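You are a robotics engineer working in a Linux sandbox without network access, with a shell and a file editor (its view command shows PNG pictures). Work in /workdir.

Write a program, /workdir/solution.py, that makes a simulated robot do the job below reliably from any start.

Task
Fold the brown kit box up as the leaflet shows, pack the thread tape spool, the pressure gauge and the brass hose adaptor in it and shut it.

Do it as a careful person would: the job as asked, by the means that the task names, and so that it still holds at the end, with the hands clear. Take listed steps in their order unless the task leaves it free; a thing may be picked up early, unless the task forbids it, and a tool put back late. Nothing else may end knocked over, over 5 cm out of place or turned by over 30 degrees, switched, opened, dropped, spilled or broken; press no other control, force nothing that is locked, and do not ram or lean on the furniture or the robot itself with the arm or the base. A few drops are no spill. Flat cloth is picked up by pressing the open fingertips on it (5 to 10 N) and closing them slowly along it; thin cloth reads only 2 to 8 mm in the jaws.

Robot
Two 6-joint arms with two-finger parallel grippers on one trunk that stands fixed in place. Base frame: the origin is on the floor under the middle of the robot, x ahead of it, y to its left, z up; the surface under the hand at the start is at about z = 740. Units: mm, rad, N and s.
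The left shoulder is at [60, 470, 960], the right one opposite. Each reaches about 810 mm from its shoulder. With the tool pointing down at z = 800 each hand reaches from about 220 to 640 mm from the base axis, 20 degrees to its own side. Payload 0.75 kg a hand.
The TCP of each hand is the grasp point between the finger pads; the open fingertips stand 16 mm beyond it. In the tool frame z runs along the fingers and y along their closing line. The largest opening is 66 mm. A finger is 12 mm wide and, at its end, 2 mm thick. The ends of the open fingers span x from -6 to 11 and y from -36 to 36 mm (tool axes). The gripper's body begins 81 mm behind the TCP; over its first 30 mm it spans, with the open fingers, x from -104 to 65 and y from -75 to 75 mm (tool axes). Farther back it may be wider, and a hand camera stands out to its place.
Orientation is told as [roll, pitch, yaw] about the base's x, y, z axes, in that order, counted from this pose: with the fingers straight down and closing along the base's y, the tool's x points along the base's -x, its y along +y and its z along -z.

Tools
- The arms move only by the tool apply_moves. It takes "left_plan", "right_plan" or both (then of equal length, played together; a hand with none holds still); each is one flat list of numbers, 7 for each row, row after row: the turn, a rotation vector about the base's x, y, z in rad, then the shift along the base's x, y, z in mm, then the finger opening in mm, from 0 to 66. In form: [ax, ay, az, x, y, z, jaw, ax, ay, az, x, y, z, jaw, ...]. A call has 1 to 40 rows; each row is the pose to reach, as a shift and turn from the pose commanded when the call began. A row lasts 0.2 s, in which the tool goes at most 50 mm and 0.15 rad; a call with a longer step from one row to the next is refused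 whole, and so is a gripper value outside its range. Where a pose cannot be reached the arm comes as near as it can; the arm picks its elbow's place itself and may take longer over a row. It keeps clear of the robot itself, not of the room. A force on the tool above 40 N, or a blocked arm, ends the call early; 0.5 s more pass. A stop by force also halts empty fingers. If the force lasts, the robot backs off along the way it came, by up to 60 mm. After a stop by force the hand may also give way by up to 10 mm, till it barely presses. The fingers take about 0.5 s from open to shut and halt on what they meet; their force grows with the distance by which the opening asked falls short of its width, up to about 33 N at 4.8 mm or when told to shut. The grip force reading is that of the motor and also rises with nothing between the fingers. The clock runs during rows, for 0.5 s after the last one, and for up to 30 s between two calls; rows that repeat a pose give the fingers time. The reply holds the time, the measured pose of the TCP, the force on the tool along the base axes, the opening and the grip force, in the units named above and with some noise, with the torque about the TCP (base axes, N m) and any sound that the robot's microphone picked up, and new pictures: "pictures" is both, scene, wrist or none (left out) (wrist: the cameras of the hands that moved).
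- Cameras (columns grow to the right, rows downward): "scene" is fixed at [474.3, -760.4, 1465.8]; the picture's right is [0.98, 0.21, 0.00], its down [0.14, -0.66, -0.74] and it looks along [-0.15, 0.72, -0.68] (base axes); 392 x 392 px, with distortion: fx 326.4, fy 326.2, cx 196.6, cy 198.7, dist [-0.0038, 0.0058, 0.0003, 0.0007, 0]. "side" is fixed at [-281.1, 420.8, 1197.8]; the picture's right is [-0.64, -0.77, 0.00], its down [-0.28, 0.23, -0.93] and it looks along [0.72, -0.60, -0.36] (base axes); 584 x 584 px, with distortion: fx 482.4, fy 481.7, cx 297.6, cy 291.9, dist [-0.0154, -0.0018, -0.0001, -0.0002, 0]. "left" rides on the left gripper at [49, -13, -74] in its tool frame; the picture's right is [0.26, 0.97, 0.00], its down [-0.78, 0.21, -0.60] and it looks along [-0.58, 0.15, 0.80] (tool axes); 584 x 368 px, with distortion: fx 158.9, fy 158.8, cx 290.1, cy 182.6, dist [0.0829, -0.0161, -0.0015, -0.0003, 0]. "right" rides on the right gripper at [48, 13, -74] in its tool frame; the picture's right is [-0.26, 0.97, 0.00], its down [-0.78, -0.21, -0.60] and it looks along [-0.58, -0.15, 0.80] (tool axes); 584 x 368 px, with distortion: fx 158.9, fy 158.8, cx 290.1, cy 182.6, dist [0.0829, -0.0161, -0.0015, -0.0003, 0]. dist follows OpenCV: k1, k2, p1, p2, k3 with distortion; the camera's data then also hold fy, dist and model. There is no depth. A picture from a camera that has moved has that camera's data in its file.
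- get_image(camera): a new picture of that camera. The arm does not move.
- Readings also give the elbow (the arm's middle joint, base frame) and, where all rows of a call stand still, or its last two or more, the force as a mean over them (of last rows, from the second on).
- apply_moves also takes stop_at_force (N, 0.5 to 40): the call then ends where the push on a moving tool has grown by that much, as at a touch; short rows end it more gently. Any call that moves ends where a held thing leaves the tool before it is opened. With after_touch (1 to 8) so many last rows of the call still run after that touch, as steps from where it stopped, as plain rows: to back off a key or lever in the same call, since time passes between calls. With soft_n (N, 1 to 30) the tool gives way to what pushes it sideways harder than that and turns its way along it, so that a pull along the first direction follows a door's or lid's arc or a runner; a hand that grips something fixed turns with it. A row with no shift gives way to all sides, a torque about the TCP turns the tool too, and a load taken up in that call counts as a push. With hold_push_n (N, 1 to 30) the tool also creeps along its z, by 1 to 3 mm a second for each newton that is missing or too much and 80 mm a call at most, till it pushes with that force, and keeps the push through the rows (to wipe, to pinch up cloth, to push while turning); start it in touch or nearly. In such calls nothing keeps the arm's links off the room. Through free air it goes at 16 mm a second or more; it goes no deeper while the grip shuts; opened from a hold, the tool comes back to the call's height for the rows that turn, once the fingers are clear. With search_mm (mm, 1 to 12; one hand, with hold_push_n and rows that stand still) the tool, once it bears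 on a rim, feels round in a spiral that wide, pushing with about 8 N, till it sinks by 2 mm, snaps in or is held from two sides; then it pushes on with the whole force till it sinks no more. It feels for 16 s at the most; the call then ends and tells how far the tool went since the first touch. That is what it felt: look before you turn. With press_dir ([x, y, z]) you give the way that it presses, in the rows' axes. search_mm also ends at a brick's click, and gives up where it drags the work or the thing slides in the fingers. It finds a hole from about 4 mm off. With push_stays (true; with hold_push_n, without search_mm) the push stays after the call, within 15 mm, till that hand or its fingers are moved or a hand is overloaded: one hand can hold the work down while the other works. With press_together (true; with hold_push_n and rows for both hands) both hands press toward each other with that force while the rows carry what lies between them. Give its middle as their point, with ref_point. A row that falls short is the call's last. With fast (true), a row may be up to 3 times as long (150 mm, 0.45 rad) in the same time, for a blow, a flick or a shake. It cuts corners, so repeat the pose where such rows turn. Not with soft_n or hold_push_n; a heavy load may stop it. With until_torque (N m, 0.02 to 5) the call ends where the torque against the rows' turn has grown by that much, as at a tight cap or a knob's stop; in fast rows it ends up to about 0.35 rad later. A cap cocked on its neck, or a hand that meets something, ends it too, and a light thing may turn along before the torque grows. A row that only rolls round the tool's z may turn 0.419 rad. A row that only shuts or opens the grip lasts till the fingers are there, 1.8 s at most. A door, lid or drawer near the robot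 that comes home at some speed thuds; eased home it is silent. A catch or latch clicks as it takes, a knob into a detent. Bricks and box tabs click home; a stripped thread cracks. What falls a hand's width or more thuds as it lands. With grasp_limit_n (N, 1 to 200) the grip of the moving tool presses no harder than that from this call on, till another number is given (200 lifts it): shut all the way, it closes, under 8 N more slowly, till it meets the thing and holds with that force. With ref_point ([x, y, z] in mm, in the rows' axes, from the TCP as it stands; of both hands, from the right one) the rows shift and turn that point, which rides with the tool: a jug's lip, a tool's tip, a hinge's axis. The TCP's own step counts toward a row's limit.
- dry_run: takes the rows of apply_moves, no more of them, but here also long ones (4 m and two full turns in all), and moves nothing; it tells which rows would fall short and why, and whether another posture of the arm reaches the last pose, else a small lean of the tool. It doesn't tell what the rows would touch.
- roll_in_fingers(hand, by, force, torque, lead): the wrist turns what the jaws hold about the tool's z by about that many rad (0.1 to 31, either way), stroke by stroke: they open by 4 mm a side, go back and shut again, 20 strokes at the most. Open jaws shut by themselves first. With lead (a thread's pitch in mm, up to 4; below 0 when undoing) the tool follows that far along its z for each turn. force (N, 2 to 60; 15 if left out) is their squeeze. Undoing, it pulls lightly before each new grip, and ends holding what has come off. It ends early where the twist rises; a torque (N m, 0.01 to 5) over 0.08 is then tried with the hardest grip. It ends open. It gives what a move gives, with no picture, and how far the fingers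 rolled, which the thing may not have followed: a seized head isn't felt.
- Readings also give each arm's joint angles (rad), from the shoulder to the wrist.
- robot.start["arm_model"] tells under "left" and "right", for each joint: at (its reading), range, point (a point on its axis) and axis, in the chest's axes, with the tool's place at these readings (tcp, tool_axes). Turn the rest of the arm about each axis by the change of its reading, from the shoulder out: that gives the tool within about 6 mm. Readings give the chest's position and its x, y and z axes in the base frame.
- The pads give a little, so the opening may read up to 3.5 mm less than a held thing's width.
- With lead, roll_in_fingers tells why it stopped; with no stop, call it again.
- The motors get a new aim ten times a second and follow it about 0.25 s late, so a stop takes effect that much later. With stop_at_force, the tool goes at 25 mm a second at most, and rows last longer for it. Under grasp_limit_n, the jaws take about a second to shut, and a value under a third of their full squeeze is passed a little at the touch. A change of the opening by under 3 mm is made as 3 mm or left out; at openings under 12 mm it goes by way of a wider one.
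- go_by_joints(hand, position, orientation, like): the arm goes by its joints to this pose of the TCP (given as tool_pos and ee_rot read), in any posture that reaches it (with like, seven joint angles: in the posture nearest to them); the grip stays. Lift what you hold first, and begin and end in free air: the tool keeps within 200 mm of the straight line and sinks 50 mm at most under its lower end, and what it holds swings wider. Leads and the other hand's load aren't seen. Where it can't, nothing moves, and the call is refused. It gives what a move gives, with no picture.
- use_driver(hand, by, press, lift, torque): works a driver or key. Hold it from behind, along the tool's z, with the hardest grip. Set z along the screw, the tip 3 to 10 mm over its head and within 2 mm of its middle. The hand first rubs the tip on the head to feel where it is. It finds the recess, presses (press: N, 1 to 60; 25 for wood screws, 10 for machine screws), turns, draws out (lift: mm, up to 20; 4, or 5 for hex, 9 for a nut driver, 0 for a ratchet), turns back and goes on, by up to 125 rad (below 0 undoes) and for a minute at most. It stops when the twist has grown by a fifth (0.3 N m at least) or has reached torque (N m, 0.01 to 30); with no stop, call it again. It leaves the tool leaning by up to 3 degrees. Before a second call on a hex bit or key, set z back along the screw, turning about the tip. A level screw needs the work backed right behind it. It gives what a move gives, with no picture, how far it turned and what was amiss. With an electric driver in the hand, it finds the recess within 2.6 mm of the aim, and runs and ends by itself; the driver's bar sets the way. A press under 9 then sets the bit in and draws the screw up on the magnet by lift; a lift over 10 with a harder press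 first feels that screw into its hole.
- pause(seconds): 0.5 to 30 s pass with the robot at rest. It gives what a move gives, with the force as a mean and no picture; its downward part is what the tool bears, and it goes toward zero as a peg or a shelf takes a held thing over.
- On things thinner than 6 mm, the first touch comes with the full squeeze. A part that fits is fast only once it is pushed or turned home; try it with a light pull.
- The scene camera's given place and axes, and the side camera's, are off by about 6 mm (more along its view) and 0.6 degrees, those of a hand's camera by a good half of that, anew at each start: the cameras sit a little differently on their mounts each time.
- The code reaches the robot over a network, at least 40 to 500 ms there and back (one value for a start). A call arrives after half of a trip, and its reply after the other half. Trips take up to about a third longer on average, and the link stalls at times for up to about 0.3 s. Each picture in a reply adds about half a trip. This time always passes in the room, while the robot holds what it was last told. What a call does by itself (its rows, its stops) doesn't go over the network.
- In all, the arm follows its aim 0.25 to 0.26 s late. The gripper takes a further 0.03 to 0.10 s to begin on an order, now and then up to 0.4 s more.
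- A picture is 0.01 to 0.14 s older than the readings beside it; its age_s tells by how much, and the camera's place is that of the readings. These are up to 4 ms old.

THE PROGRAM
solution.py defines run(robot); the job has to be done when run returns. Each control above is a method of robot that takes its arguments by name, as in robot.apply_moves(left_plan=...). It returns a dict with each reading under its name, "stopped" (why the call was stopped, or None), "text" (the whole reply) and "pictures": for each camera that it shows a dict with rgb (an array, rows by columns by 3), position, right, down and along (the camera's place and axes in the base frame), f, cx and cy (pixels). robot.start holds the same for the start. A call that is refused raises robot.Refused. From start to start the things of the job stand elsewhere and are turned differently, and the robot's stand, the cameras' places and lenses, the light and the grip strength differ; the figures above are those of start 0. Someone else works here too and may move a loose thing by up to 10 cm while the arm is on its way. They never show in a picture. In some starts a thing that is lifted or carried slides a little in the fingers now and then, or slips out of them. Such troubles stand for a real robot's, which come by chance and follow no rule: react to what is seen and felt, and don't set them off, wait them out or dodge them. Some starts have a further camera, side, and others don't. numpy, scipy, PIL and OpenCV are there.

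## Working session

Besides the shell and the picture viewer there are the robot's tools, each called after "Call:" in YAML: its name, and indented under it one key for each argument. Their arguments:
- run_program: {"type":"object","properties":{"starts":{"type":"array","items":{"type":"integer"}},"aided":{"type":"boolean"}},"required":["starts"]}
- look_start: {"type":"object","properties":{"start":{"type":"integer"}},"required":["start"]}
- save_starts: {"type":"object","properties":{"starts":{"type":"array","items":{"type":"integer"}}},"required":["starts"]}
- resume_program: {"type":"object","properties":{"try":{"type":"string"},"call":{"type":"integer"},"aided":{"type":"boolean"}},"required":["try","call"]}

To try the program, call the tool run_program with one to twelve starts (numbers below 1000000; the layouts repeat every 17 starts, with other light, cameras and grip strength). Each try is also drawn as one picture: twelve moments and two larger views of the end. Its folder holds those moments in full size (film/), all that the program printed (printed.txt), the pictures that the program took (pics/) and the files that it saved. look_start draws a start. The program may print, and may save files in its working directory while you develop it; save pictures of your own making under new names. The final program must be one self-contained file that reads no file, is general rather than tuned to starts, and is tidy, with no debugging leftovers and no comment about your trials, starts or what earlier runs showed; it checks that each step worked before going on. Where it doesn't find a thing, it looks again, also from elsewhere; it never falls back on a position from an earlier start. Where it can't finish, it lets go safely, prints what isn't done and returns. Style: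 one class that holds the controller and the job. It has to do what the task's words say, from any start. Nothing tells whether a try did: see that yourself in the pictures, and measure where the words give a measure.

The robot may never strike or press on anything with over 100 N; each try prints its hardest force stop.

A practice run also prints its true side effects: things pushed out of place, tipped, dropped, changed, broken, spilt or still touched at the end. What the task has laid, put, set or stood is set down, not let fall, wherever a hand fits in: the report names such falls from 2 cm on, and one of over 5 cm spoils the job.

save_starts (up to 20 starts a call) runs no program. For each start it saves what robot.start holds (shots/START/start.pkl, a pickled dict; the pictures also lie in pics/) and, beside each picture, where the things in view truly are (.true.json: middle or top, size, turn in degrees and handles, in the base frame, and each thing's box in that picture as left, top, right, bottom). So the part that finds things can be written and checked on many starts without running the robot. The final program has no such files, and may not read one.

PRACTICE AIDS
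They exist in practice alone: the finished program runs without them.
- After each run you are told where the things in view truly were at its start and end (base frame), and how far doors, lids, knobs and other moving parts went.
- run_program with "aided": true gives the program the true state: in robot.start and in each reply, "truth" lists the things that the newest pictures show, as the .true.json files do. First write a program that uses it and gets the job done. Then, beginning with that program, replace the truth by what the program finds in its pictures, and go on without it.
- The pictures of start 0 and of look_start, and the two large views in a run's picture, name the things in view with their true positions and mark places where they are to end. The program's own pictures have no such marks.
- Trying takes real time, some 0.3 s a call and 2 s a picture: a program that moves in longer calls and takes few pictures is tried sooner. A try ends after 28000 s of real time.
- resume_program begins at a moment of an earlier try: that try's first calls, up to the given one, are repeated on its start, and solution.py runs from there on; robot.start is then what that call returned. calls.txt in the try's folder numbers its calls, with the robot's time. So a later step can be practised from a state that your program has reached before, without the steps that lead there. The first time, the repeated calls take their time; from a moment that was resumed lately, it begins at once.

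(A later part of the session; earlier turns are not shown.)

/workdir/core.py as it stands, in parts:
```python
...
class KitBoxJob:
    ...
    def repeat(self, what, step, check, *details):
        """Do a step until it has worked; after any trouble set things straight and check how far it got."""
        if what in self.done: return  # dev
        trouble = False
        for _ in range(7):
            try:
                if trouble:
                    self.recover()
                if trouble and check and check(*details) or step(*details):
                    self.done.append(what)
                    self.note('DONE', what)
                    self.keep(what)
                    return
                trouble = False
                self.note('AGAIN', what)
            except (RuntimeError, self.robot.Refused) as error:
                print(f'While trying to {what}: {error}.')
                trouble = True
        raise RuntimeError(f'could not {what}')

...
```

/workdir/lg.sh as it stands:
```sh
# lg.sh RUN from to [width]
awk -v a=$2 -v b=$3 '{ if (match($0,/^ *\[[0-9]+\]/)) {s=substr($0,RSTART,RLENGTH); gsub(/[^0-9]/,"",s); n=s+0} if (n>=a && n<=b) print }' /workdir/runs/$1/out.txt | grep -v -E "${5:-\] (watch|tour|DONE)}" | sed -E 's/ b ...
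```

Call:
run_program:
  starts: [0,2,9,13,16,6]
  aided: true

```text
start 0: the program ran to its end; ended at 1416 s after 533 calls; force stops 4, the hardest at 45 N; side effects: kit box on the floor; fk adaptor on the floor; fk gauge on the floor; fk tape on the floor; picture: runs/058_start0/film.png
truly, at the start (base frame, mm): brown kit box middle [438.0, 68.0, 741.0], turned 159.0 degrees; thread tape spool middle [402.0, -331.0, 749.0], turned -169.0 degrees; brown kit box inside top [437.0, 67.0, 743.0], turned 159.0 degrees; pressure gauge middle [629.0, -266.0, 750.0], turned -35.0 degrees; brass hose adaptor middle [312.0, -283.0, 751.0], turned 146.0 degrees; brown kit box right back ear middle [305.0, 20.0, 741.0], turned to 0.0 degrees (shut 90.0, open 0.0); brown kit box right side middle [337.0, 106.0, 741.0], turned to -0.0 degrees (shut 90.0, open 0.0); brown kit box right lid wing middle [284.0, -69.0, 741.0], turned to 0.0 degrees (shut 90.0, open 0.0); brown kit box back wall middle [405.0, -18.0, 741.0], turned to -0.0 degrees (shut 90.0, open 0.0); brown kit box lid middle [375.0, -100.0, 741.0], turned to -0.0 degrees (shut 90.0, open 0.0); brown kit box right front ear middle [370.0, 192.0, 741.0], turned to -0.0 degrees (shut 90.0, open 0.0); brown kit box front wall middle [470.0, 155.0, 741.0], turned to -0.0 degrees (shut 90.0, open 0.0); brown kit box lid flap middle [346.0, -177.0, 741.0], turned to 0.0 degrees (shut 90.0, open 0.0); brown kit box left back ear middle [506.0, -55.0, 741.0], turned to 0.0 degrees (shut 90.0, open 0.0); brown kit box wall top middle [480.0, 182.0, 741.0], turned to -0.0 degrees (shut 90.0, open 0.0); brown kit box left lid wing middle [464.0, -136.0, 741.0], turned to 0.0 degrees (shut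 90.0, open 0.0)
truly, at the end (base frame, mm): thread tape spool middle [-39.0, -262.0, 9.0], turned -125.0 degrees
truly, parts that move: brown kit box right back ear turns from 90 (shut) to 0 (open) degrees: 0 at the start, -65.5 to 148.3 on the way, 87 at the end; brown kit box right side turns from 90 (shut) to 0 (open) degrees: -0 at the start, -0 to 156.8 on the way, 91.5 at the end; brown kit box right lid wing turns from 90 (shut) to 0 (open) degrees: 0 at the start, 0 to 159.7 on the way, 95.2 at the end; brown kit box back wall turns from 90 (shut) to 0 (open) degrees: -0 at the start, -5.7 to 17 on the way, 3 at the end; brown kit box lid turns from 90 (shut) to 0 (open) degrees: -0 at the start, -10 to 4.3 on the way, -0.3 at the end; brown kit box right front ear turns from 90 (shut) to 0 (open) degrees: -0 at the start, -64.4 to 147.8 on the way, 89.6 at the end; brown kit box front wall turns from 90 (shut) to 0 (open) degrees: -0 at the start, -0 to 90.5 on the way, 89.6 at the end; brown kit box lid flap turns from 90 (shut) to 0 (open) degrees: 0 at the start, 0 to 105.2 on the way, 3.3 at the end

start 2: the program ran to its end; ended at 1062 s after 414 calls; force stops 1, the hardest at 40 N; side effects: none; picture: runs/058_start2/film.png
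truly, at the start (base frame, mm): brown kit box middle [425.0, 62.0, 741.0], turned 22.0 degrees; thread tape spool middle [266.0, -309.0, 749.0], turned 54.0 degrees; brown kit box inside top [425.0, 64.0, 743.0], turned 22.0 degrees; pressure gauge middle [513.0, -219.0, 750.0], turned -68.0 degrees; brass hose adaptor middle [422.0, -228.0, 751.0], turned -55.0 degrees; brown kit box left back ear middle [291.0, 106.0, 741.0], turned to 0.0 degrees (shut 90.0, open 0.0); brown kit box left side middle [326.0, 21.0, 741.0], turned to -0.0 degrees (shut 90.0, open 0.0); brown kit box left lid wing middle [267.0, 194.0, 741.0], turned to 0.0 degrees (shut 90.0, open 0.0); brown kit box back wall middle [390.0, 148.0, 741.0], turned to -0.0 degrees (shut 90.0, open 0.0); brown kit box left front ear middle [362.0, -64.0, 741.0], turned to -0.0 degrees (shut 90.0, open 0.0); brown kit box lid middle [357.0, 228.0, 741.0], turned to -0.0 degrees (shut 90.0, open 0.0); brown kit box front wall middle [460.0, -23.0, 741.0], turned to -0.0 degrees (shut 90.0, open 0.0); brown kit box inner wall middle [482.0, -76.0, 741.0], turned to -0.0 degrees (shut 90.0, open 0.0); brown kit box wall top middle [471.0, -50.0, 741.0], turned to -0.0 degrees (shut 90.0, open 0.0); brown kit box lid flap middle [326.0, 304.0, 741.0], turned to 0.0 degrees (shut 90.0, open 0.0); brown kit box right back ear middle [489.0, 188.0, 741.0], turned to 0.0 degrees (shut 90.0, open 0.0)
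truly, at the end (base frame, mm): brown kit box middle [326.0, -109.0, 741.0], turned -23.0 degrees; brown kit box inside top [326.0, -107.0, 743.0], turned -23.0 degrees; brass hose adaptor middle [348.0, -80.0, 754.0], turned 39.0 degrees; brown kit box wall top middle [301.0, -167.0, 793.0], turned to 82.5 degrees (shut 90.0, open 0.0); brown kit box front wall middle [300.0, -170.0, 767.0], turned to 89.5 degrees (shut 90.0, open 0.0); brown kit box inner wall middle [302.0, -164.0, 768.0], turned to 96.7 degrees (shut 90.0, open 0.0); brown kit box lid flap middle [304.0, -160.0, 765.0], turned to 84.3 degrees (shut 90.0, open 0.0); brown kit box right side middle [401.0, -140.0, 767.0], turned to 89.8 degrees (shut 90.0, open 0.0); brown kit box right lid wing middle [397.0, -133.0, 770.0], turned to 94.9 degrees (shut 90.0, open 0.0); brown kit box lid middle [328.0, -102.0, 789.0], turned to 95.3 degrees (shut 90.0, open 0.0); brown kit box left lid wing middle [258.0, -75.0, 770.0], turned to 95.9 degrees (shut 90.0, open 0.0); brown kit box left side middle [250.0, -77.0, 767.0], turned to 89.8 degrees (shut 90.0, open 0.0); brown kit box right back ear middle [399.0, -71.0, 767.0], turned to 89.5 degrees (shut 90.0, open 0.0); brown kit box back wall middle [352.0, -46.0, 767.0], turned to 87.7 degrees (shut 90.0, open 0.0); brown kit box left back ear middle [301.0, -30.0, 767.0], turned to 89.5 degrees (shut 90.0, open 0.0)
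truly, parts that move: brown kit box left back ear turns from 90 (shut) to 0 (open) degrees: 0 at the start, -55.3 to 146.4 on the way, 89.5 at the end; brown kit box left side turns from 90 (shut) to 0 (open) degrees: -0 at the start, -0 to 153.7 on the way, 89.8 at the end; brown kit box left lid wing turns from 90 (shut) to 0 (open) degrees: 0 at the start, 0 to 162.7 on the way, 95.9 at the end; brown kit box back wall turns from 90 (shut) to 0 (open) degrees: -0 at the start, -3.9 to 90.5 on the way, 87.7 at the end; brown kit box left front ear turns from 90 (shut) to 0 (open) degrees: -0 at the start, -55.3 to 147.8 on the way, 89.6 at the end; brown kit box lid turns from 90 (shut) to 0 (open) degrees: -0 at the start, -2.4 to 95.3 on the way, 95.3 at the end; brown kit box front wall turns from 90 (shut) to 0 (open) degrees: -0 at the start, -3.5 to 90.5 on the way, 89.5 at the end; brown kit box inner wall turns from 90 (shut) to 0 (open) degrees: -0 at the start, -1.6 to 109.3 on the way, 96.7 at the end

start 9: the program ran to its end; ended at 1180 s after 469 calls; force stops 0; side effects: none; picture: runs/058_start9/film.png
truly, at the start (base frame, mm): brown kit box middle [432.0, 16.0, 741.0], turned -5.0 degrees; thread tape spool middle [454.0, -380.0, 749.0], turned 156.0 degrees; brown kit box inside top [432.0, 17.0, 743.0], turned -5.0 degrees; pressure gauge middle [481.0, -247.0, 750.0], turned -133.0 degrees; brass hose adaptor middle [342.0, -387.0, 751.0], turned -171.0 degrees; brown kit box left side middle [325.0, 26.0, 741.0], turned to -0.0 degrees (shut 90.0, open 0.0); brown kit box left front ear middle [317.0, -66.0, 741.0], turned to -0.0 degrees (shut 90.0, open 0.0); brown kit box left back ear middle [334.0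, 117.0, 741.0], turned to 0.0 degrees (shut 90.0, open 0.0); brown kit box front wall middle [423.0, -76.0, 741.0], turned to -0.0 degrees (shut 90.0, open 0.0); brown kit box inner wall middle [418.0, -133.0, 741.0], turned to -0.0 degrees (shut 90.0, open 0.0); brown kit box back wall middle [441.0, 108.0, 741.0], turned to -0.0 degrees (shut 90.0, open 0.0); brown kit box wall top middle [421.0, -105.0, 741.0], turned to -0.0 degrees (shut 90.0, open 0.0); brown kit box left lid wing middle [354.0, 206.0, 741.0], turned to 0.0 degrees (shut 90.0, open 0.0); brown kit box lid middle [449.0, 194.0, 741.0], turned to -0.0 degrees (shut 90.0, open 0.0); brown kit box right side middle [539.0, 6.0, 741.0], turned to -0.0 degrees (shut 90.0, open 0.0); brown kit box right front ear middle [530.0, -86.0, 741.0], turned to -0.0 degrees (shut 90.0, open 0.0)
truly, at the end (base frame, mm): brown kit box middle [410.0, -86.0, 741.0], turned -3.0 degrees; thread tape spool middle [370.0, -87.0, 752.0], turned -57.0 degrees; brown kit box inside top [410.0, -84.0, 743.0], turned -3.0 degrees; pressure gauge middle [439.0, -98.0, 753.0], turned -98.0 degrees; brass hose adaptor middle [422.0, -51.0, 754.0], turned -120.0 degrees; brown kit box wall top middle [406.0, -149.0, 793.0], turned to 82.4 degrees (shut 90.0, open 0.0); brown kit box front wall middle [406.0, -153.0, 767.0], turned to 89.5 degrees (shut 90.0, open 0.0); brown kit box inner wall middle [407.0, -145.0, 768.0], turned to 96.7 degrees (shut 90.0, open 0.0); brown kit box left side middle [329.0, -81.0, 767.0], turned to 91.1 degrees (shut 90.0, open 0.0); brown kit box lid flap middle [414.0, -31.0, 917.0], turned to 24.2 degrees (shut 90.0, open 0.0); brown kit box left lid wing middle [340.0, -17.0, 839.0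], turned to 99.4 degrees (shut 90.0, open 0.0); brown kit box right side middle [491.0, -91.0, 767.0], turned to 90.4 degrees (shut 90.0, open 0.0); brown kit box lid middle [415.0, -3.0, 841.0], turned to 53.1 degrees (shut 90.0, open 0.0); brown kit box right lid wing middle [489.0, -26.0, 839.0], turned to 97.0 degrees (shut 90.0, open 0.0); brown kit box left back ear middle [362.0, -19.0, 766.0], turned to 88.1 degrees (shut 90.0, open 0.0); brown kit box right back ear middle [467.0, -25.0, 767.0], turned to 87.6 degrees (shut 90.0, open 0.0)
truly, parts that move: brown kit box left side turns from 90 (shut) to 0 (open) degrees: -0 at the start, -0 to 160.2 on the way, 91.1 at the end; brown kit box left front ear turns from 90 (shut) to 0 (open) degrees: -0 at the start, -76.4 to 148.2 on the way, 89.6 at the end; brown kit box left back ear turns from 90 (shut) to 0 (open) degrees: 0 at the start, -76.3 to 148.9 on the way, 88.1 at the end; brown kit box front wall turns from 90 (shut) to 0 (open) degrees: -0 at the start, -6.4 to 90.5 on the way, 89.5 at the end; brown kit box inner wall turns from 90 (shut) to 0 (open) degrees: -0 at the start, -0.2 to 109 on the way, 96.7 at the end; brown kit box back wall turns from 90 (shut) to 0 (open) degrees: -0 at the start, -2.9 to 90.5 on the way, 51.3 at the end; brown kit box wall top turns from 90 (shut) to 0 (open) degrees: -0 at the start, -0.1 to 98.4 on the way, 82.4 at the end; brown kit box left lid wing turns from 90 (shut) to 0 (open) degrees: 0 at the start, 0 to 168 on the way, 99.4 at the end

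start 13: the program ran to its end; ended at 1525 s after 517 calls; force stops 1, the hardest at 40 N; side effects: none; picture: runs/058_start13/film.png
truly, at the start (base frame, mm): brown kit box middle [392.0, 307.0, 741.0], turned 40.0 degrees; thread tape spool middle [576.0, -120.0, 749.0], turned 58.0 degrees; brown kit box inside top [391.0, 309.0, 743.0], turned 40.0 degrees; pressure gauge middle [588.0, 58.0, 750.0], turned -18.0 degrees; brass hose adaptor middle [287.0, -8.0, 751.0], turned -53.0 degrees; brown kit box right side middle [475.0, 376.0, 741.0], turned to -0.0 degrees (shut 90.0, open 0.0); brown kit box front wall middle [451.0, 236.0, 741.0], turned to -0.0 degrees (shut 90.0, open 0.0); brown kit box back wall middle [333.0, 379.0, 741.0], turned to -0.0 degrees (shut 90.0, open 0.0); brown kit box right front ear middle [534.0, 304.0, 741.0], turned to -0.0 degrees (shut 90.0, open 0.0); brown kit box wall top middle [469.0, 214.0, 741.0], turned to -0.0 degrees (shut 90.0, open 0.0); brown kit box right back ear middle [416.0, 446.0, 741.0], turned to 0.0 degrees (shut 90.0, open 0.0); brown kit box left side middle [310.0, 239.0, 741.0], turned to -0.0 degrees (shut 90.0, open 0.0); brown kit box inner wall middle [487.0, 192.0, 741.0], turned to -0.0 degrees (shut 90.0, open 0.0); leaflet middle [652.0, 449.0, 873.0], turned -47.0 degrees; brown kit box left front ear middle [369.0, 168.0, 741.0], turned to -0.0 degrees (shut 90.0, open 0.0); brown kit box left back ear middle [251.0, 310.0, 741.0], turned to 0.0 degrees (shut 90.0, open 0.0)
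truly, at the end (base frame, mm): brown kit box middle [471.0, -30.0, 741.0], turned -3.0 degrees; pressure gauge middle [505.0, -42.0, 753.0], turned -92.0 degrees; brass hose adaptor middle [478.0, 11.0, 754.0], turned -59.0 degrees; brown kit box wall top middle [467.0, -93.0, 793.0], turned to 81.5 degrees (shut 90.0, open 0.0); brown kit box front wall middle [467.0, -97.0, 767.0], turned to 89.5 degrees (shut 90.0, open 0.0); brown kit box inner wall middle [468.0, -90.0, 768.0], turned to 97.6 degrees (shut 90.0, open 0.0); leaflet middle [653.0, 455.0, 873.0], turned -49.0 degrees; brown kit box lid flap middle [468.0, -85.0, 765.0], turned to 84.4 degrees (shut 90.0, open 0.0); brown kit box left back ear middle [422.0, 36.0, 767.0], turned to 89.5 degrees (shut 90.0, open 0.0); brown kit box left side middle [390.0, -25.0, 767.0], turned to 90.4 degrees (shut 90.0, open 0.0); brown kit box left lid wing middle [395.0, -21.0, 770.0], turned to 92.3 degrees (shut 90.0, open 0.0); brown kit box back wall middle [475.0, 38.0, 767.0], turned to 87.7 degrees (shut 90.0, open 0.0); brown kit box lid middle [471.0, -23.0, 789.0], turned to 95.3 degrees (shut 90.0, open 0.0); brown kit box right back ear middle [527.0, 31.0, 767.0], turned to 89.5 degrees (shut 90.0, open 0.0); brown kit box right lid wing middle [545.0, -29.0, 770.0], turned to 98.5 degrees (shut 90.0, open 0.0); brown kit box right side middle [552.0, -34.0, 767.0], turned to 90.8 degrees (shut 90.0, open 0.0)
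truly, parts that move: brown kit box right side turns from 90 (shut) to 0 (open) degrees: -0 at the start, -0 to 160.3 on the way, 90.8 at the end; brown kit box front wall turns from 90 (shut) to 0 (open) degrees: -0 at the start, -4.4 to 90.5 on the way, 89.5 at the end; brown kit box back wall turns from 90 (shut) to 0 (open) degrees: -0 at the start, -4 to 90.5 on the way, 87.7 at the end; brown kit box right front ear turns from 90 (shut) to 0 (open) degrees: -0 at the start, -76.6 to 148.8 on the way, 89.6 at the end; brown kit box wall top turns from 90 (shut) to 0 (open) degrees: -0 at the start, -0.3 to 97.8 on the way, 81.5 at the end; brown kit box right back ear turns from 90 (shut) to 0 (open) degrees: 0 at the start, -76.6 to 147.4 on the way, 89.5 at the end; brown kit box left side turns from 90 (shut) to 0 (open) degrees: -0 at the start, -0 to 156.2 on the way, 90.4 at the end; brown kit box inner wall turns from 90 (shut) to 0 (open) degrees: -0 at the start, -0 to 108.9 on the way, 97.6 at the end

start 16: the program ran to its end; ended at 1446 s after 571 calls; force stops 7, the hardest at 53 N; side effects: none; picture: runs/058_start16/film.png
truly, at the start (base frame, mm): brown kit box middle [368.0, 129.0, 741.0], turned 5.0 degrees; thread tape spool middle [422.0, -295.0, 749.0], turned 153.0 degrees; brown kit box inside top [368.0, 131.0, 743.0], turned 5.0 degrees; pressure gauge middle [330.0, -232.0, 750.0], turned -83.0 degrees; brass hose adaptor middle [226.0, -224.0, 751.0], turned -155.0 degrees; brown kit box front wall middle [377.0, 37.0, 741.0], turned to -0.0 degrees (shut 90.0, open 0.0); brown kit box wall top middle [380.0, 8.0, 741.0], turned to -0.0 degrees (shut 90.0, open 0.0); brown kit box left front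 ear middle [270.0, 27.0, 741.0], turned to -0.0 degrees (shut 90.0, open 0.0); brown kit box inner wall middle [382.0, -20.0, 741.0], turned to -0.0 degrees (shut 90.0, open 0.0); brown kit box left side middle [262.0, 119.0, 741.0], turned to -0.0 degrees (shut 90.0, open 0.0); brown kit box right front ear middle [484.0, 47.0, 741.0], turned to -0.0 degrees (shut 90.0, open 0.0); brown kit box right side middle [475.0, 139.0, 741.0], turned to -0.0 degrees (shut 90.0, open 0.0); brown kit box back wall middle [360.0, 221.0, 741.0], turned to -0.0 degrees (shut 90.0, open 0.0); brown kit box left back ear middle [254.0, 211.0, 741.0], turned to 0.0 degrees (shut 90.0, open 0.0); brown kit box right back ear middle [467.0, 230.0, 741.0], turned to 0.0 degrees (shut 90.0, open 0.0); brown kit box lid middle [352.0, 308.0, 741.0], turned to -0.0 degrees (shut 90.0, open 0.0)
truly, at the end (base frame, mm): brown kit box middle [331.0, 41.0, 741.0], turned -11.0 degrees; thread tape spool middle [290.0, 47.0, 752.0], turned -55.0 degrees; brown kit box inside top [331.0, 42.0, 743.0], turned -11.0 degrees; pressure gauge middle [360.0, 27.0, 753.0], turned -102.0 degrees; brass hose adaptor middle [342.0, 66.0, 754.0], turned -131.0 degrees; brown kit box wall top middle [319.0, -22.0, 793.0], turned to 81.6 degrees (shut 90.0, open 0.0); brown kit box front wall middle [318.0, -25.0, 767.0], turned to 89.5 degrees (shut 90.0, open 0.0); brown kit box inner wall middle [320.0, -18.0, 768.0], turned to 97.5 degrees (shut 90.0, open 0.0); brown kit box lid flap middle [377.0, 285.0, 790.0], turned to 50.6 degrees (shut 90.0, open 0.0); brown kit box left front ear middle [268.0, -12.0, 767.0], turned to 89.6 degrees (shut 90.0, open 0.0); brown kit box right side middle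 [411.0, 26.0, 767.0], turned to 90.2 degrees (shut 90.0, open 0.0); brown kit box lid middle [364.0, 215.0, 761.0], turned to -0.4 degrees (shut 90.0, open 0.0); brown kit box left side middle [251.0, 56.0, 767.0], turned to 89.8 degrees (shut 90.0, open 0.0); brown kit box right lid wing middle [438.0, 201.0, 781.0], turned to 94.3 degrees (shut 90.0, open 0.0); brown kit box left lid wing middle [290.0, 229.0, 780.0], turned to 95.5 degrees (shut 90.0, open 0.0); brown kit box right back ear middle [395.0, 95.0, 767.0], turned to 85.9 degrees (shut 90.0, open 0.0)
truly, parts that move: brown kit box front wall turns from 90 (shut) to 0 (open) degrees: -0 at the start, -4.6 to 90.5 on the way, 89.5 at the end; brown kit box wall top turns from 90 (shut) to 0 (open) degrees: -0 at the start, -2.2 to 98 on the way, 81.6 at the end; brown kit box left front ear turns from 90 (shut) to 0 (open) degrees: -0 at the start, -55.7 to 152.8 on the way, 89.6 at the end; brown kit box inner wall turns from 90 (shut) to 0 (open) degrees: -0 at the start, -2 to 109.1 on the way, 97.5 at the end; brown kit box left side turns from 90 (shut) to 0 (open) degrees: -0 at the start, -0 to 153.8 on the way, 89.8 at the end; brown kit box right front ear turns from 90 (shut) to 0 (open) degrees: -0 at the start, -75.3 to 146.8 on the way, 89.6 at the end; brown kit box right side turns from 90 (shut) to 0 (open) degrees: -0 at the start, -0 to 159.9 on the way, 90.2 at the end; brown kit box back wall turns from 90 (shut) to 0 (open) degrees: -0 at the start, -5.2 to 10.7 on the way, 10.4 at the end

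start 6: the program ran to its end; ended at 1461 s after 558 calls; force stops 1, the hardest at 40 N; side effects: none; picture: runs/058_start6/film.png
truly, at the start (base frame, mm): brown kit box middle [317.0, 131.0, 741.0], turned 38.0 degrees; thread tape spool middle [591.0, -179.0, 749.0], turned -64.0 degrees; brown kit box inside top [316.0, 132.0, 743.0], turned 38.0 degrees; pressure gauge middle [616.0, 59.0, 750.0], turned -53.0 degrees; brass hose adaptor middle [503.0, -49.0, 751.0], turned -75.0 degrees; brown kit box right side middle [402.0, 196.0, 741.0], turned to -0.0 degrees (shut 90.0, open 0.0); brown kit box left front ear middle [289.0, -8.0, 741.0], turned to -0.0 degrees (shut 90.0, open 0.0); brown kit box right back ear middle [346.0, 269.0, 741.0], turned to 0.0 degrees (shut 90.0, open 0.0); brown kit box right front ear middle [458.0, 123.0, 741.0], turned to -0.0 degrees (shut 90.0, open 0.0); brown kit box back wall middle [261.0, 204.0, 741.0], turned to -0.0 degrees (shut 90.0, open 0.0); brown kit box inner wall middle [408.0, 12.0, 741.0], turned to -0.0 degrees (shut 90.0, open 0.0); brown kit box front wall middle [373.0, 58.0, 741.0], turned to -0.0 degrees (shut 90.0, open 0.0); brown kit box wall top middle [391.0, 35.0, 741.0], turned to -0.0 degrees (shut 90.0, open 0.0); brown kit box right lid wing middle [282.0, 334.0, 741.0], turned to 0.0 degrees (shut 90.0, open 0.0); brown kit box left side middle [232.0, 65.0, 741.0], turned to -0.0 degrees (shut 90.0, open 0.0); brown kit box lid middle [208.0, 273.0, 741.0], turned to -0.0 degrees (shut 90.0, open 0.0)
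truly, at the end (base frame, mm): brown kit box middle [409.0, -14.0, 741.0], turned -6.0 degrees; thread tape spool middle [371.0, -13.0, 752.0], turned 17.0 degrees; brown kit box inside top [409.0, -12.0, 743.0], turned -6.0 degrees; pressure gauge middle [442.0, -28.0, 753.0], turned -96.0 degrees; brass hose adaptor middle [419.0, 9.0, 754.0], turned -123.0 degrees; brown kit box lid flap middle [415.0, 40.0, 917.0], turned to 22.2 degrees (shut 90.0, open 0.0); brown kit box right lid wing middle [491.0, 41.0, 839.0], turned to 94.3 degrees (shut 90.0, open 0.0); brown kit box wall top middle [402.0, -77.0, 793.0], turned to 83.2 degrees (shut 90.0, open 0.0); brown kit box right side middle [490.0, -23.0, 767.0], turned to 89.9 degrees (shut 90.0, open 0.0); brown kit box inner wall middle [402.0, -73.0, 768.0], turned to 95.9 degrees (shut 90.0, open 0.0); brown kit box front wall middle [401.0, -80.0, 767.0], turned to 89.5 degrees (shut 90.0, open 0.0); brown kit box left lid wing middle [341.0, 58.0, 839.0], turned to 94.5 degrees (shut 90.0, open 0.0); brown kit box lid middle [418.0, 68.0, 841.0], turned to 53.7 degrees (shut 90.0, open 0.0); brown kit box right back ear middle [469.0, 45.0, 767.0], turned to 87.2 degrees (shut 90.0, open 0.0); brown kit box back wall middle [418.0, 68.0, 762.0], turned to 51.4 degrees (shut 90.0, open 0.0); brown kit box left side middle [328.0, -5.0, 767.0], turned to 90.2 degrees (shut 90.0, open 0.0)
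truly, parts that move: brown kit box right side turns from 90 (shut) to 0 (open) degrees: -0 at the start, -0 to 158.5 on the way, 89.9 at the end; brown kit box left front ear turns from 90 (shut) to 0 (open) degrees: -0 at the start, -69.1 to 149.4 on the way, 89.6 at the end; brown kit box right back ear turns from 90 (shut) to 0 (open) degrees: 0 at the start, -70.8 to 147.2 on the way, 87.2 at the end; brown kit box right front ear turns from 90 (shut) to 0 (open) degrees: -0 at the start, -70.8 to 147.6 on the way, 89.6 at the end; brown kit box back wall turns from 90 (shut) to 0 (open) degrees: -0 at the start, -4.4 to 90.5 on the way, 51.4 at the end; brown kit box inner wall turns from 90 (shut) to 0 (open) degrees: -0 at the start, -0.2 to 109.2 on the way, 95.9 at the end; brown kit box front wall turns from 90 (shut) to 0 (open) degrees: -0 at the start, -6.1 to 90.5 on the way, 89.5 at the end; brown kit box wall top turns from 90 (shut) to 0 (open) degrees: -0 at the start, -0 to 98.6 on the way, 83.2 at the end
```

```bash
cd /workdir; for s in 0 2 9 13 16 6; do echo "--- $s"; grep -E "^==|While|AGAIN|stopped|Error" runs/058_start$s/out.txt | sed -E 's/== state ([0-9]+) (fold the |pack the |get at the |keep the )?/\1 /; s/ cpu [0-9]+//; s/\.[0-9]+//g; s/While trying to //' | tr '\n' ';' | cut -c1-2200; echo; done
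```

```text
--- 0
17 find the things t 47;17 adaptor t 47;17 spool t 47;27 gauge t 73;49 side+ t 136;79 side- t 230;81 side+ up t 237;95 front ear- t 283;112 back ear+ t 331;133 front ear+ t 393;152 back ear- t 460;153 front ear+ up t 468;154 back ear+ up t 473;155 front ear- up t 482;[203] AGAIN lock the front wall;229 lock the front wall t 647;251 flap t 722;273 wing- t 793;305 wing+ t 889;306 wing- up t 893;325 adaptor t 944;336 spool t 970;348 gauge t 1010;   [363] stopped stopped in row 8 (right hand): the force on the tool passed its limit at 41 N (the readings are from after the stop); the commanded pose is now the measured one [-0, 0, 2] [-2, 0, 2];shut the lid: a move ended early (stopped in row 8 (right hand): the force on the tool passed its limit at 41 N (the readings are from after the stop); the commanded pose is now the measured one).;   [389] stopped stopped in row 4 (right hand): the force on the tool passed its limit at 40 N (the readings are from after the stop); the commanded pose is now the measured one [0, 0, 1] [3, 3, 0];shut the lid: a move ended early (stopped in row 4 (right hand): the force on the tool passed its limit at 40 N (the readings are from after the stop); the commanded pose is now the measured one).;   [417] stopped stopped in row 4 (right hand): the force on the tool passed its limit at 40 N (the readings are from after the stop); the commanded pose is now the measured one [-0, 1, 2] [-1, 0, 2];shut the lid: a move ended early (stopped in row 4 (right hand): the force on the tool passed its limit at 40 N (the readings are from after the stop); the commanded pose is now the measured one).;   [433] stopped stopped in row 17 (right hand): the force on the tool passed its limit at 45 N (the readings are from after the stop); the commanded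 pose is now the measured one [3, -3, 0] [-2, -2, 3];shut the lid: a move ended early (stopped in row 17 (right hand): the force on the tool passed its limit at 45 N (the readings are from after the stop); the commanded pose is now the measured one).;shut the lid: the box has moved.;[501] AGAIN shut the lid;[533] AGAIN shut the lid;    raise RuntimeError(f'could not {what}');RuntimeError: could not shut the lid;

--- 2
17 find the things t 45;17 adaptor t 45;17 spool t 45;17 gauge t 45;38 side+ t 106;69 side- t 197;70 side+ up t 199;84 back ear+ t 243;97 front ear- t 287;110 back ear- t 329;130 front ear+ t 389;131 back ear+ up t 390;132 front ear- up t 396;133 back ear- up t 399;[177] AGAIN lock the front wall;[209] AGAIN lock the front wall;231 lock the front wall t 586;257 flap t 654;284 wing+ t 730;315 wing- t 818;316 wing+ up t 821;327 adaptor t 848;338 spool t 872;349 gauge t 896;   [363] stopped stopped in row 4 (left hand): the force on the tool passed its limit at 40 N (the readings are from after the stop); the commanded pose is now the measured one [0, -0, 0] [0, -1, 2];shut the lid: a move ended early (stopped in row 4 (left hand): the force on the tool passed its limit at 40 N (the readings are from after the stop); the commanded pose is now the measured one).;412 shut the lid t 1050;

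--- 9
20 find the things t 46;20 adaptor t 46;20 spool t 46;20 gauge t 46;51 side- t 129;75 side+ t 208;77 side- up t 215;90 front ear+ t 257;109 back ear- t 306;129 front ear- t 356;151 back ear+ t 423;152 front ear+ up t 425;155 front ear- up t 430;156 back ear- up t 434;[198] AGAIN lock the front wall;[232] AGAIN lock the front wall;257 lock the front wall t 628;284 flap t 699;305 wing+ t 759;[329] AGAIN fold the wing-;343 wing- t 874;344 wing+ up t 876;355 adaptor t 905;366 spool t 933;378 gauge t 963;shut the lid: the box has moved.;shut the lid: the lid did not come up.;467 shut the lid t 1171;

--- 13
17 find the things t 53;17 adaptor t 53;27 spool t 81;37 gauge t 107;78 side- t 212;121 side+ t 356;122 side- up t 359;144 front ear+ t 427;165 back ear+ t 501;178 back ear- t 546;205 front ear- t 625;206 front ear+ up t 631;207 back ear+ up t 633;208 back ear- up t 639;[261] AGAIN lock the front wall;287 lock the front wall t 852;312 flap t 933;336 wing- t 1017;364 wing+ t 1091;365 wing- up t 1093;393 adaptor t 1182;404 spool t 1211;415 gauge t 1240;[454] AGAIN shut the lid;   [470] stopped stopped in row 7 (left hand): the force on the tool passed its limit at 40 N (the readings are from after the stop); the commanded pose is now the measured one [3, -0, -0] [-1, -1, 2];shut the lid: a move ended early (stopped in row 7 (left hand): the force on the tool passed its limit at 40 N (the readings are from after the stop); the commanded pose is now the measured one).;515 shut the lid t 1514;

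--- 16
17 find the things t 49;32 adaptor t 76;32 spool t 76;32 gauge t 76;58 side+ t 136;88 side- t 226;91 side+ up t 228;104 back ear+ t 270;119 back ear- t 314;132 front ear- t 356;155 front ear+ t 423;156 back ear+ up t 425;157 front ear- up t 429;160 back ear- up t 432;   [200] stopped stopped in row 8 (right hand): the held thing left the tool; the commanded pose is now the measured one [0, -0, 1] [0, 1, 1];[218] AGAIN lock the front wall;[244] AGAIN lock the front wall;268 lock the front wall t 647;295 flap t 720;318 wing+ t 784;344 wing- t 863;345 wing+ up t 872;pack the adaptor: the adaptor is not in the jaws.;386 adaptor t 969;419 spool t 1049;458 gauge t 1145;   [470] stopped stopped in row 7 (left hand): the force on the tool passed its limit at 40 N (the readings are from after the stop); the commanded pose is now the measured one [-0, 0, 2] [-2, -2, 2];shut the lid: a move ended early (stopped in row 7 (left hand): the force on the tool passed its limit at 40 N (the readings are from after the stop); the commanded pose is now the measured one).;   [496] stopped stopped in row 5 (left hand): the force on the tool passed its limit at 40 N (the readings are from after the stop); the commanded pose is now the measured one [-4, -0, 2] [-1, -1, 0];shut the lid: a move ended early (stopped in row 5 (left hand): the force on the tool passed its limit at 40 N (the readings are from after the stop); the commanded pose is now the measured one).;   [512] stopped stopped in row 24 (left hand): the force on the tool passed its limit at 40 N (the readings are from after the stop); the commanded pose is now the measured one [0, 0, 1] [-1, -1, 3];shut the lid: a move ended early (stopped in row 24 (left hand): the force on the tool passed its limit at 40 N (the readings are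 from after the stop); the commanded pose is now the measured one).;   [526] stopped stopped in row 24 (left hand): the force on the tool passed its limit at 42 N (the readings are from after the stop); the commanded pose is now the measured one [0, -0, 3] [-2, -2, 0];shut the lid: a move ended early (stopped in row 24 (left hand): the force on the tool passed its limit at 42 N (the readings are from af

--- 6
17 find the things t 45;27 adaptor t 68;37 spool t 89;49 gauge t 116;80 side+ t 190;112 side- t 280;113 side+ up t 283;126 back ear+ t 323;139 back ear- t 362;155 front ear- t 410;177 front ear+ t 475;178 back ear+ up t 480;181 front ear- up t 484;183 back ear- up t 491;[227] AGAIN lock the front wall;[259] AGAIN lock the front wall;286 lock the front wall t 693;307 flap t 749;334 wing+ t 824;360 wing- t 904;361 wing+ up t 906;378 adaptor t 950;389 spool t 975;pack the gauge: the gauge does not stay in view.;pack the gauge: the gauge does not stay in view.;456 gauge t 1161;   [476] stopped stopped in row 4 (left hand): the force on the tool passed its limit at 40 N (the readings are from after the stop); the commanded pose is now the measured one [3, -1, 0] [0, -0, 2];shut the lid: a move ended early (stopped in row 4 (left hand): the force on the tool passed its limit at 40 N (the readings are from after the stop); the commanded pose is now the measured one).;   [520] stopped stopped in row 7 (left hand): the held thing left the tool; the commanded pose is now the measured one [1, -0, -0] [0, 0, 2];[526] AGAIN shut the lid;shut the lid: a part of the box is out of reach.;shut the lid: a part of the box is out of reach.;shut the lid: a part of the box is out of reach.;shut the lid: a part of the box is out of reach.;shut the lid: a part of the box is out of reach.;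    raise RuntimeError(f'could not {what}');RuntimeError: could not shut the lid;
```

```bash
cd /workdir && echo "-- 2"; sh lg.sh 058_start2 350 412 230; echo "-- 16"; sh lg.sh 058_start16 459 472 230; echo "-- 13";  sh lg.sh 058_start13 416 455 230
```

```text
-- 2
[356] pinched l tip (0.3 255 20.7) miss (0.3 0.4 -0.5) F (-6.5 0.7 3.5) jaw 2 (-0.3 4 -0.1) {}
[358] lifted l tip (-0.6 236 83.3) miss (-0.6 1.3 -1.6) F (8 -1.1 0) jaw 2 (-0.3 3 -0.1) {lid:[3 -0]}
[359] measure back 9 48.2 48.2 0
[359] rest l tip (-7.2 243.1 128.4) miss (-0.9 -0.3 0.2) F (1.8 -1.9 -4.5) jaw 36 (0.7 3.1 0.1) {back:[0 10.2] lid:[-0.1 -0]}
[362] search 0.8 1 (-1.6 -6.2 -0)
   [363] stopped stopped in row 4 (left hand): the force on the tool passed its limit at 40 N (the readings are from after the stop); the commanded pose is now the measured one [0.3, -0.4, 0] [0.6, -1.2, 2.7]
While trying to shut the lid: a move ended early (stopped in row 4 (left hand): the force on the tool passed its limit at 40 N (the readings are from after the stop); the commanded pose is now the measured one).
[373] search 1.6 1.7 (0 -1.6 -0)
[374] lid (-2 -160.6 -196.3 -75.3 -61 -82.3 -57.8 -14.5 -74.4 -35.3 25.1 242.4 231.5) {front:89.5 top:82.1 inner:97 back:8 lid:-2.2 flap:24.6 side+:89.7 front ear+:89.8 back ear+:85.7 wing+:96.2 side-:89.6 front ear-:89.6 back ear
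[375] lid (50.2 -61.3 -408.6 -228.1 -164.1 -71.6 -34.4 4.4 -46.4 1.2 238.1 541.9 431.9) {front:89.5 top:82.1 inner:97 back:8 lid:-2.2 flap:24.6 side+:89.7 front ear+:89.8 back ear+:85.7 wing+:96.2 side-:89.6 front ear-:89.6 back e
[375] team 0.8 left [6 8]
[378] search 1.4 1.5 (0 0 -0)
[383] search 1.4 1.4 (0 0 -0)
[386] pinched l tip (1.7 257 19.6) miss (1.7 0.1 0.1) F (-5.2 0.3 3.8) jaw 2 (-0.8 -1.9 0.7) {back:[8.1 7.2] lid:[-2.4 -0.9] flap:[48.1 50.2]}
[388] lifted l tip (-1.2 237.4 82.7) miss (-1.2 -0.1 -1.5) F (3 -0.7 2.2) jaw 2 (0.2 -1.9 -0.3) {lid:[4.1 -0.9]}
[389] measure back 9 -31.8 -31.8 8.1
[389] rest l tip (-0.2 251.3 127.5) miss (0.1 0.1 0.5) F (1.9 -1.1 -3.5) jaw 36 (0.2 -1.9 -0.3) {back:[8.1 17] lid:[-0.3 -0.9] flap:[37.5 50.2]}
[392] search 1.1 1.2 (0 1.6 -0)
[394] up l tip (-3.3 40.7 104.9) miss (-5.1 -3.6 -1) F (-8.4 6.4 2.7) jaw 0 (3 8.5 0) {back:[90.5 50] lid:[21.2 12] back ear+:[90.1 85.7] back ear-:[90.1 87.1]}
[396] cradle l tip (-5.5 47.6 51.7) miss (-5.4 -3.7 -5.2) F (-6.8 2.5 4.7) jaw 57.6 (3 8.5 -1) {lid:[59.6 12]}
[398] over flap r tip (-1.3 -106.9 127.1) miss (0.2 0.3 0.8) F (0.1 -0.8 -4.7) jaw 0 (0.6 4.7 -0) {flap:[35.3 48.7]}
[401] in r tip (0.3 -50.1 54.7) miss (0.3 3.2 0.9) F (0.2 -4.3 3.3) jaw 0 (-1.4 1.7 -0) {back:[86.7 92.7] lid:[83.9 55.7] flap:[96.2 48.7]}
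[403] out r tip (-0.1 -99.6 68.2) miss (-0.4 0.5 1.4) F (0.5 3.7 -4.8) jaw 0 (-1.4 1.7 -0) {flap:[92.3 48.7]}
[405] 84 l tip (-2.1 50 29.1) miss (-2.4 5 -9.6) F (-7 5.5 9.9) jaw 58 (-1.4 0.7 -0) {lid:[95.1 55.7] flap:[84.6 48.7]}
[408] home r tip (-1.5 -43.5 50.1) miss (-1.5 -1.5 -2.9) F (-2.3 -5.1 3.5) jaw 0 (-1.4 1.7 -0) {}
[411] lid (114.8 -59.6 134.1 96.8 160.6 -229.4 -184.4 -152.4 -150.4 -200.9 -218.9 -205.9 -224.3) {front:89.5 top:82.5 inner:96.7 back:87.7 lid:95.3 flap:84.3 side+:89.8 front ear+:89.6 back ear+:89.5 wing+:94.9 side-:89.8 front ea
[412] lid (389.2 137.9 190.4 204.5 274.5 -297.3 -246.3 -232.9 -200.9 -240.3 -273.4 -275.7 -344.5) {front:89.5 top:82.5 inner:96.7 back:87.7 lid:95.3 flap:84.3 side+:89.8 front ear+:89.6 back ear+:89.5 wing+:94.9 side-:89.8 front e
== state 412 shut the lid t 1050.8 cpu 71
-- 16
[466] pinched l tip (2.7 254.4 21.5) miss (2.7 -0.2 0.3) F (-3.6 -1 1.5) jaw 1.9 (2.2 0.7 -0.2) {}
[468] lifted l tip (0 235.3 84.7) miss (0 0.4 -0.2) F (1.1 -0.7 3) jaw 1.9 (2.2 -1.3 -1.2) {lid:[3.1 0]}
[469] measure back 9 15.7 15.7 0
[469] rest l tip (0.4 245.5 129.9) miss (-0.9 -0.3 0.6) F (-1.4 0.2 -4) jaw 35.8 (4.3 -3.6 -0.6) {back:[0 9.2] lid:[-0.1 0]}
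   [470] stopped stopped in row 7 (left hand): the force on the tool passed its limit at 40 N (the readings are from after the stop); the commanded pose is now the measured one [-0.9, 0.6, 2.7] [-2.4, -2.8, 2.8]
While trying to shut the lid: a move ended early (stopped in row 7 (left hand): the force on the tool passed its limit at 40 N (the readings are from after the stop); the commanded pose is now the measured one).
-- 13
[419] team 0.6 left [6 6]
[425] search 1.8 1.8 (0 1.6 0)
[428] pinched l tip (1.8 254.6 21.1) miss (1.8 0.5 -0.4) F (-7.6 2.6 2.1) jaw 1.9 (-8.9 5 0.2) {}
[430] lifted l tip (1.4 233.9 86.6) miss (1.4 -0.3 1.6) F (8.8 -6 -2.5) jaw 1.9 (-7.9 4 0.2) {lid:[3.6 -0]}
[431] measure back 9 59.7 59.7 0
[431] rest l tip (-0.5 241.7 130.9) miss (0.4 -0.7 1.6) F (-1.1 -0.4 -4.8) jaw 35.9 (-6.3 3.9 0.5) {top:[80.6 92.5] back:[0 9.1] lid:[-0.3 -0]}
[434] search 1 1 (0 0 -0)
[436] up l tip (-9.7 41.1 105) miss (-10.4 -8 -0.9) F (-6.7 5.7 2.2) jaw 0 (-11.4 8.3 2) {back:[6.3 50] lid:[-2.6 12] flap:[1.1 58] front ear-:[90.3 85.4]}
[438] cradle l tip (-5.7 52.8 46.6) miss (-5.6 1.4 -10.2) F (-5.5 3.8 2) jaw 57.1 (-11.4 8.3 2) {}
[440] over flap r tip (-1.4 -106.1 127.1) miss (-0.8 1.2 1.2) F (0.4 1.4 -3.8) jaw 0 (-9.7 5.7 1.3) {top:[80.9 92.8] back:[6.3 96.2] lid:[-2.6 60.3] flap:[1.1 58]}
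[443] in r tip (-17.7 -31.6 57.5) miss (-17.7 21.6 3.7) F (-2.6 -0.5 2.5) jaw 0 (-9.7 5.7 1.3) {}
[445] out r tip (-17.9 -81.3 70) miss (-0.2 0.4 0.5) F (6.6 3.8 -4) jaw 0 (-9.7 5.7 1.3) {}
[447] 84 l tip (-5.2 50.3 21.7) miss (-4.8 5.3 -17) F (0.6 0.6 2.3) jaw 57.1 (-9.7 5.7 1.3) {}
[450] home r tip (0.3 -43.5 49.5) miss (0.3 -1.5 -3.5) F (-1 -1 2.4) jaw 0 (-9.7 5.7 1.3) {}
[453] lid (81.6 -55.1 -96.2 -104.1 -130.3 12.7 28.7 79.7 92.5 98.9 150.2 183.1 216.8) {front:89.5 top:80.9 inner:98.2 back:6.8 lid:-2.3 flap:1.1 side+:90.8 front ear+:89.6 back ear+:86.9 wing+:99.8 side-:90.5 front ear-:89.6 back 
[454] lid (135.8 -119 -232.6 -193.2 -183.8 -4 104.9 168.9 190.9 281.3 344.2 399.1 481.1) {front:89.5 top:80.9 inner:98.2 back:6.8 lid:-2.3 flap:1.1 side+:90.8 front ear+:89.6 back ear+:86.9 wing+:99.8 side-:90.5 front ear-:89.6 ba
[454] AGAIN shut the lid
[454] team 0.4 left [6 6]
```

```bash
cd /workdir && cat show.py | head -30; python3 show.py 058_start16 "[466,468,469]" 3 0.9; ls runs/058_start16/pics | tail -n 5; grep -n "46[5-9]\|470" runs/058_start16/calls.txt | cut -c1-200 | head
```

```text
import sys,pickle
from devc import *
import tools
def blank(run):
    import glob
    f=sorted(glob.glob(f'runs/{run}/state*.pkl'))
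    d=KitBoxJob.__new__(KitBoxJob)
    if f: d.__dict__.update(pickle.load(open(f[0],'rb')))
    else: d.__dict__.update(pickle.load(open(sorted(glob.glob('runs/*_start'+run.split('start')[1]+'/state*.pkl'))[-1],'rb')))
    d.note=lambda *a: print(*map(brief,a)); d.true_part=lambda n:None
    return d
def load(d,r,after=False):
    d.state=r.get('after',r['state']).copy() if after else r['state'].copy(); d.doubt=r['doubt'].copy(); d.mount=r['mount']; d.looked_from=dict(r['looked']); d.true_folds=lambda: r['folds']
    return [dict(s,image=(s['rgb']*r['balance'].get(s['camera'],1)).astype(np.float32)) for s in r['shots']]
def draw(d,s,scale=1.5,folds=None,text=''):
    v=d.view(s); im=cv2.resize(np.clip(s['image'],0,255).astype(np.uint8),None,fx=scale,fy=scale,interpolation=cv2.INTER_CUBIC)
    _,_,px,_,_,free=d.outline(v,d.frames(folds),6)
    for p,f in zip(px,free): cv2.circle(im,tuple(int(x) for x in (p+.5)*scale),1,(0,255,255) if f else (255,0,255),-1)
    cv2.putText(im,text,(5,18),0,.6,(255,255,0),2)
    return im
if __name__=='__main__':
    run=sys.argv[1]; recs=pickle.load(open(f'runs/{run}/fits.pkl','rb')); d=blank(run); ims=[]
    for n in eval(sys.argv[2]):
        rs=[r for r in recs if r['n']==n]
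        if not rs: print('none',n); continue
        r=rs[-1]; sh=load(d,r,True)
        ims.append(draw(d,sh[0],float(sys.argv[4]) if len(sys.argv)>4 else 1.3,text=f"{n} {r['kind']} {r.get('tag','')}"))
    tools.sheet(ims,int(sys.argv[3]) if len(sys.argv)>3 else 2)
616_left.png
617_scene.json
617_scene.png
618_side.json
618_side.png
171:171 465.0 s apply_moves
172:172 465.4 s get_image
173:173 465.6 s get_image
174:174 467.7 s apply_moves
175:175 470.6 s apply_moves
465:465 1162.5 s apply_moves
466:466 1162.6 s get_image
467:467 1171.2 s apply_moves
468:468 1171.4 s get_image
469:469 1174.0 s apply_moves
```

View /workdir/v/a.png

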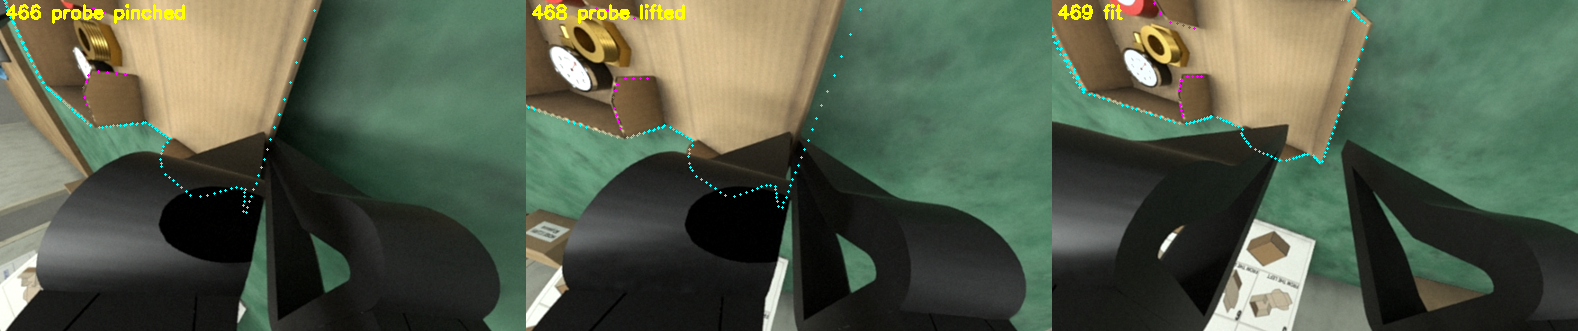

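```bash
cd /workdir && sh lg.sh 058_start9 379 467 200 | sed -E 's/\{front:89.5 top.*back:/{back:/' | grep -v search | cut -c1-190; python3 show.py 058_start9 "[466,467]" 2 1.1
```

```text
[382] team 0.5 left [6 6]
[389] pinched l tip (0.7 254.4 20.3) miss (0.7 -0.6 -0.7) F (-6.3 3.7 1.9) jaw 2 (-0.6 1.1 0.5) {}
[391] lifted l tip (-0.3 236 85.2) miss (-0.3 0.8 0.4) F (7.2 -5.4 -2.1) jaw 2 (0.4 -0.9 -0.5) {lid:[3.5 -0]}
[392] measure back 9 17.2 17.2 0
[392] rest l tip (-0.2 243 127.8) miss (-0.5 0.2 0.2) F (-0.4 -0.5 -3.1) jaw 35.9 (0.2 1.1 -0.4) {back:[0 10.7] lid:[0 -0]}
While trying to shut the lid: the box has moved.
[404] lid (78 -89.6 -28.3 -37.2 -8.6 23.3 60.4 43.5 35.3 61.5 76 93.8 224) {back:6.7 lid:-2.6 flap:18.5 side+:90.4 front ear+:89.6 back ear+:86.3 wing+:98.4 side-:91.1 f
[405] lid (137.1 -136.8 -125.5 -98.2 -25 -23.7 82.3 52.9 29.4 102.1 141.1 274.9 462.2) {back:6.7 lid:-2.6 flap:18.5 side+:90.4 front ear+:89.6 back ear+:86.3 wing+:98.4 
[405] team 0.5 left [6 6]
[414] pinched l tip (1.4 255.2 19.7) miss (1.4 -0.5 -0.7) F (-5.1 1.9 3.1) jaw 0 (0.8 1.5 -0) {back:[6.7 3.1] lid:[-2.6 -2.7] flap:[18.4 53.7]}
[416] lifted l tip (-0.5 235.1 86.2) miss (-0.5 -0.8 1.6) F (6.9 -5.1 -1.3) jaw 0 (0.8 1.5 -0) {}
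[417] measure back 6 5.6 5.6 6.7
[417] rest l tip (0.1 246.3 130.5) miss (-1.3 -1.8 1.2) F (-0.1 0.2 -4.5) jaw 36.1 (1 1.2 0.5) {flap:[18.5 53.1]}
While trying to shut the lid: the lid did not come up.
[425] lid (52 -69.7 -34.7 -30.2 4.1 72.6 93.5 70 61.3 66.8 66.5 86.7 229.3) {back:6.4 lid:-2.5 flap:18.5 side+:90.4 front ear+:89.6 back ear+:86.3 wing+:98.4 side-:91.1 fr
[426] lid (146.1 -88.7 -81.5 -64 14.3 68.4 151.3 111.8 91.8 121.5 146 284 463.3) {back:6.4 lid:-2.5 flap:18.5 side+:90.4 front ear+:89.6 back ear+:86.3 wing+:98.4 side-:91
[426] team 0.5 left [6 6]
[437] pinched l tip (2.2 256.5 19.7) miss (2.2 0 -0.1) F (-2.7 1.9 3.1) jaw 0 (-0.4 0.4 -0.1) {flap:[21.8 51.3]}
[439] lifted l tip (-0.4 237.5 84.9) miss (-0.4 0.5 0.6) F (6.9 -5.5 -2.4) jaw 0 (-0.4 0.4 -0.1) {}
[440] measure back 6 -19.4 -19.4 6.4
[440] rest l tip (-0 249.5 128.1) miss (-0.1 -0.5 0.7) F (-1.4 -0 -4.3) jaw 36.1 (-0.4 0.4 -0.1) {back:[6.4 17] flap:[21.8 51.3]}
[445] up l tip (-5.7 44.6 104.4) miss (-6.7 -3 -1.5) F (-7.3 9.6 2) jaw 0 (-1.1 2.4 0.1) {back:[90.5 50] lid:[21.6 12] flap:[30.5 51.2] back ear+:[90 86.2] back ear-:[90 87.8]}
[447] cradle l tip (-8.7 48.7 50.7) miss (-8.8 -2.7 -6.1) F (-7.8 4.6 4.9) jaw 57.2 (-1.1 2.4 0.1) {lid:[62.3 12]}
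[449] over flap r tip (0.1 -108 127.9) miss (-0 0.7 1.1) F (1.6 1.2 -5) jaw 0 (-1.6 1.4 0.2) {flap:[24.2 50.9]}
[452] in r tip (-3.7 -46.9 56.3) miss (-3.7 6.4 2.5) F (-1.2 -5.7 5.9) jaw 0 (-3.6 -2.6 0.2) {back:[87.3 93.9] lid:[89.6 55.9] flap:[19.5 50.9]}
[454] out r tip (-3.4 -95.7 69) miss (0.3 1.2 0.7) F (4.7 2.8 -5.2) jaw 0 (-3.6 -1.6 0.2) {}
[456] 84 l tip (-1.9 47.9 31.6) miss (-2.2 2.9 -7.1) F (-3.9 4 8.9) jaw 57.4 (-5.6 2.4 -0.8) {flap:[10.2 50.9]}
[459] home r tip (0.4 -42.1 53.9) miss (0.4 -0.1 0.9) F (-5.2 -4.2 8.2) jaw 0 (-5.6 2.4 -0.8) {flap:[4.3 50.9]}
[462] lid (14.2 -16.5 -74.1 -69.3 -3.2 -1.1 -4.4 5.1 -15.6 -37.5 -63 -67.6 -56.9) {back:58.8 lid:56.1 flap:24.2 side+:90.4 front ear+:89.6 back ear+:88 wing+:97 side-:91
[465] lid (58.8 -88.5 -133.1 -124.1 -2 -12.7 6.9 7.3 -18.7 29.1 10.4 26 40) {back:58.5 lid:56.1 flap:24.2 side+:90.4 front ear+:89.6 back ear+:88 wing+:97 side-:91.1 fro
== state 467 shut the lid t 1171.5 cpu 90
none 466
```

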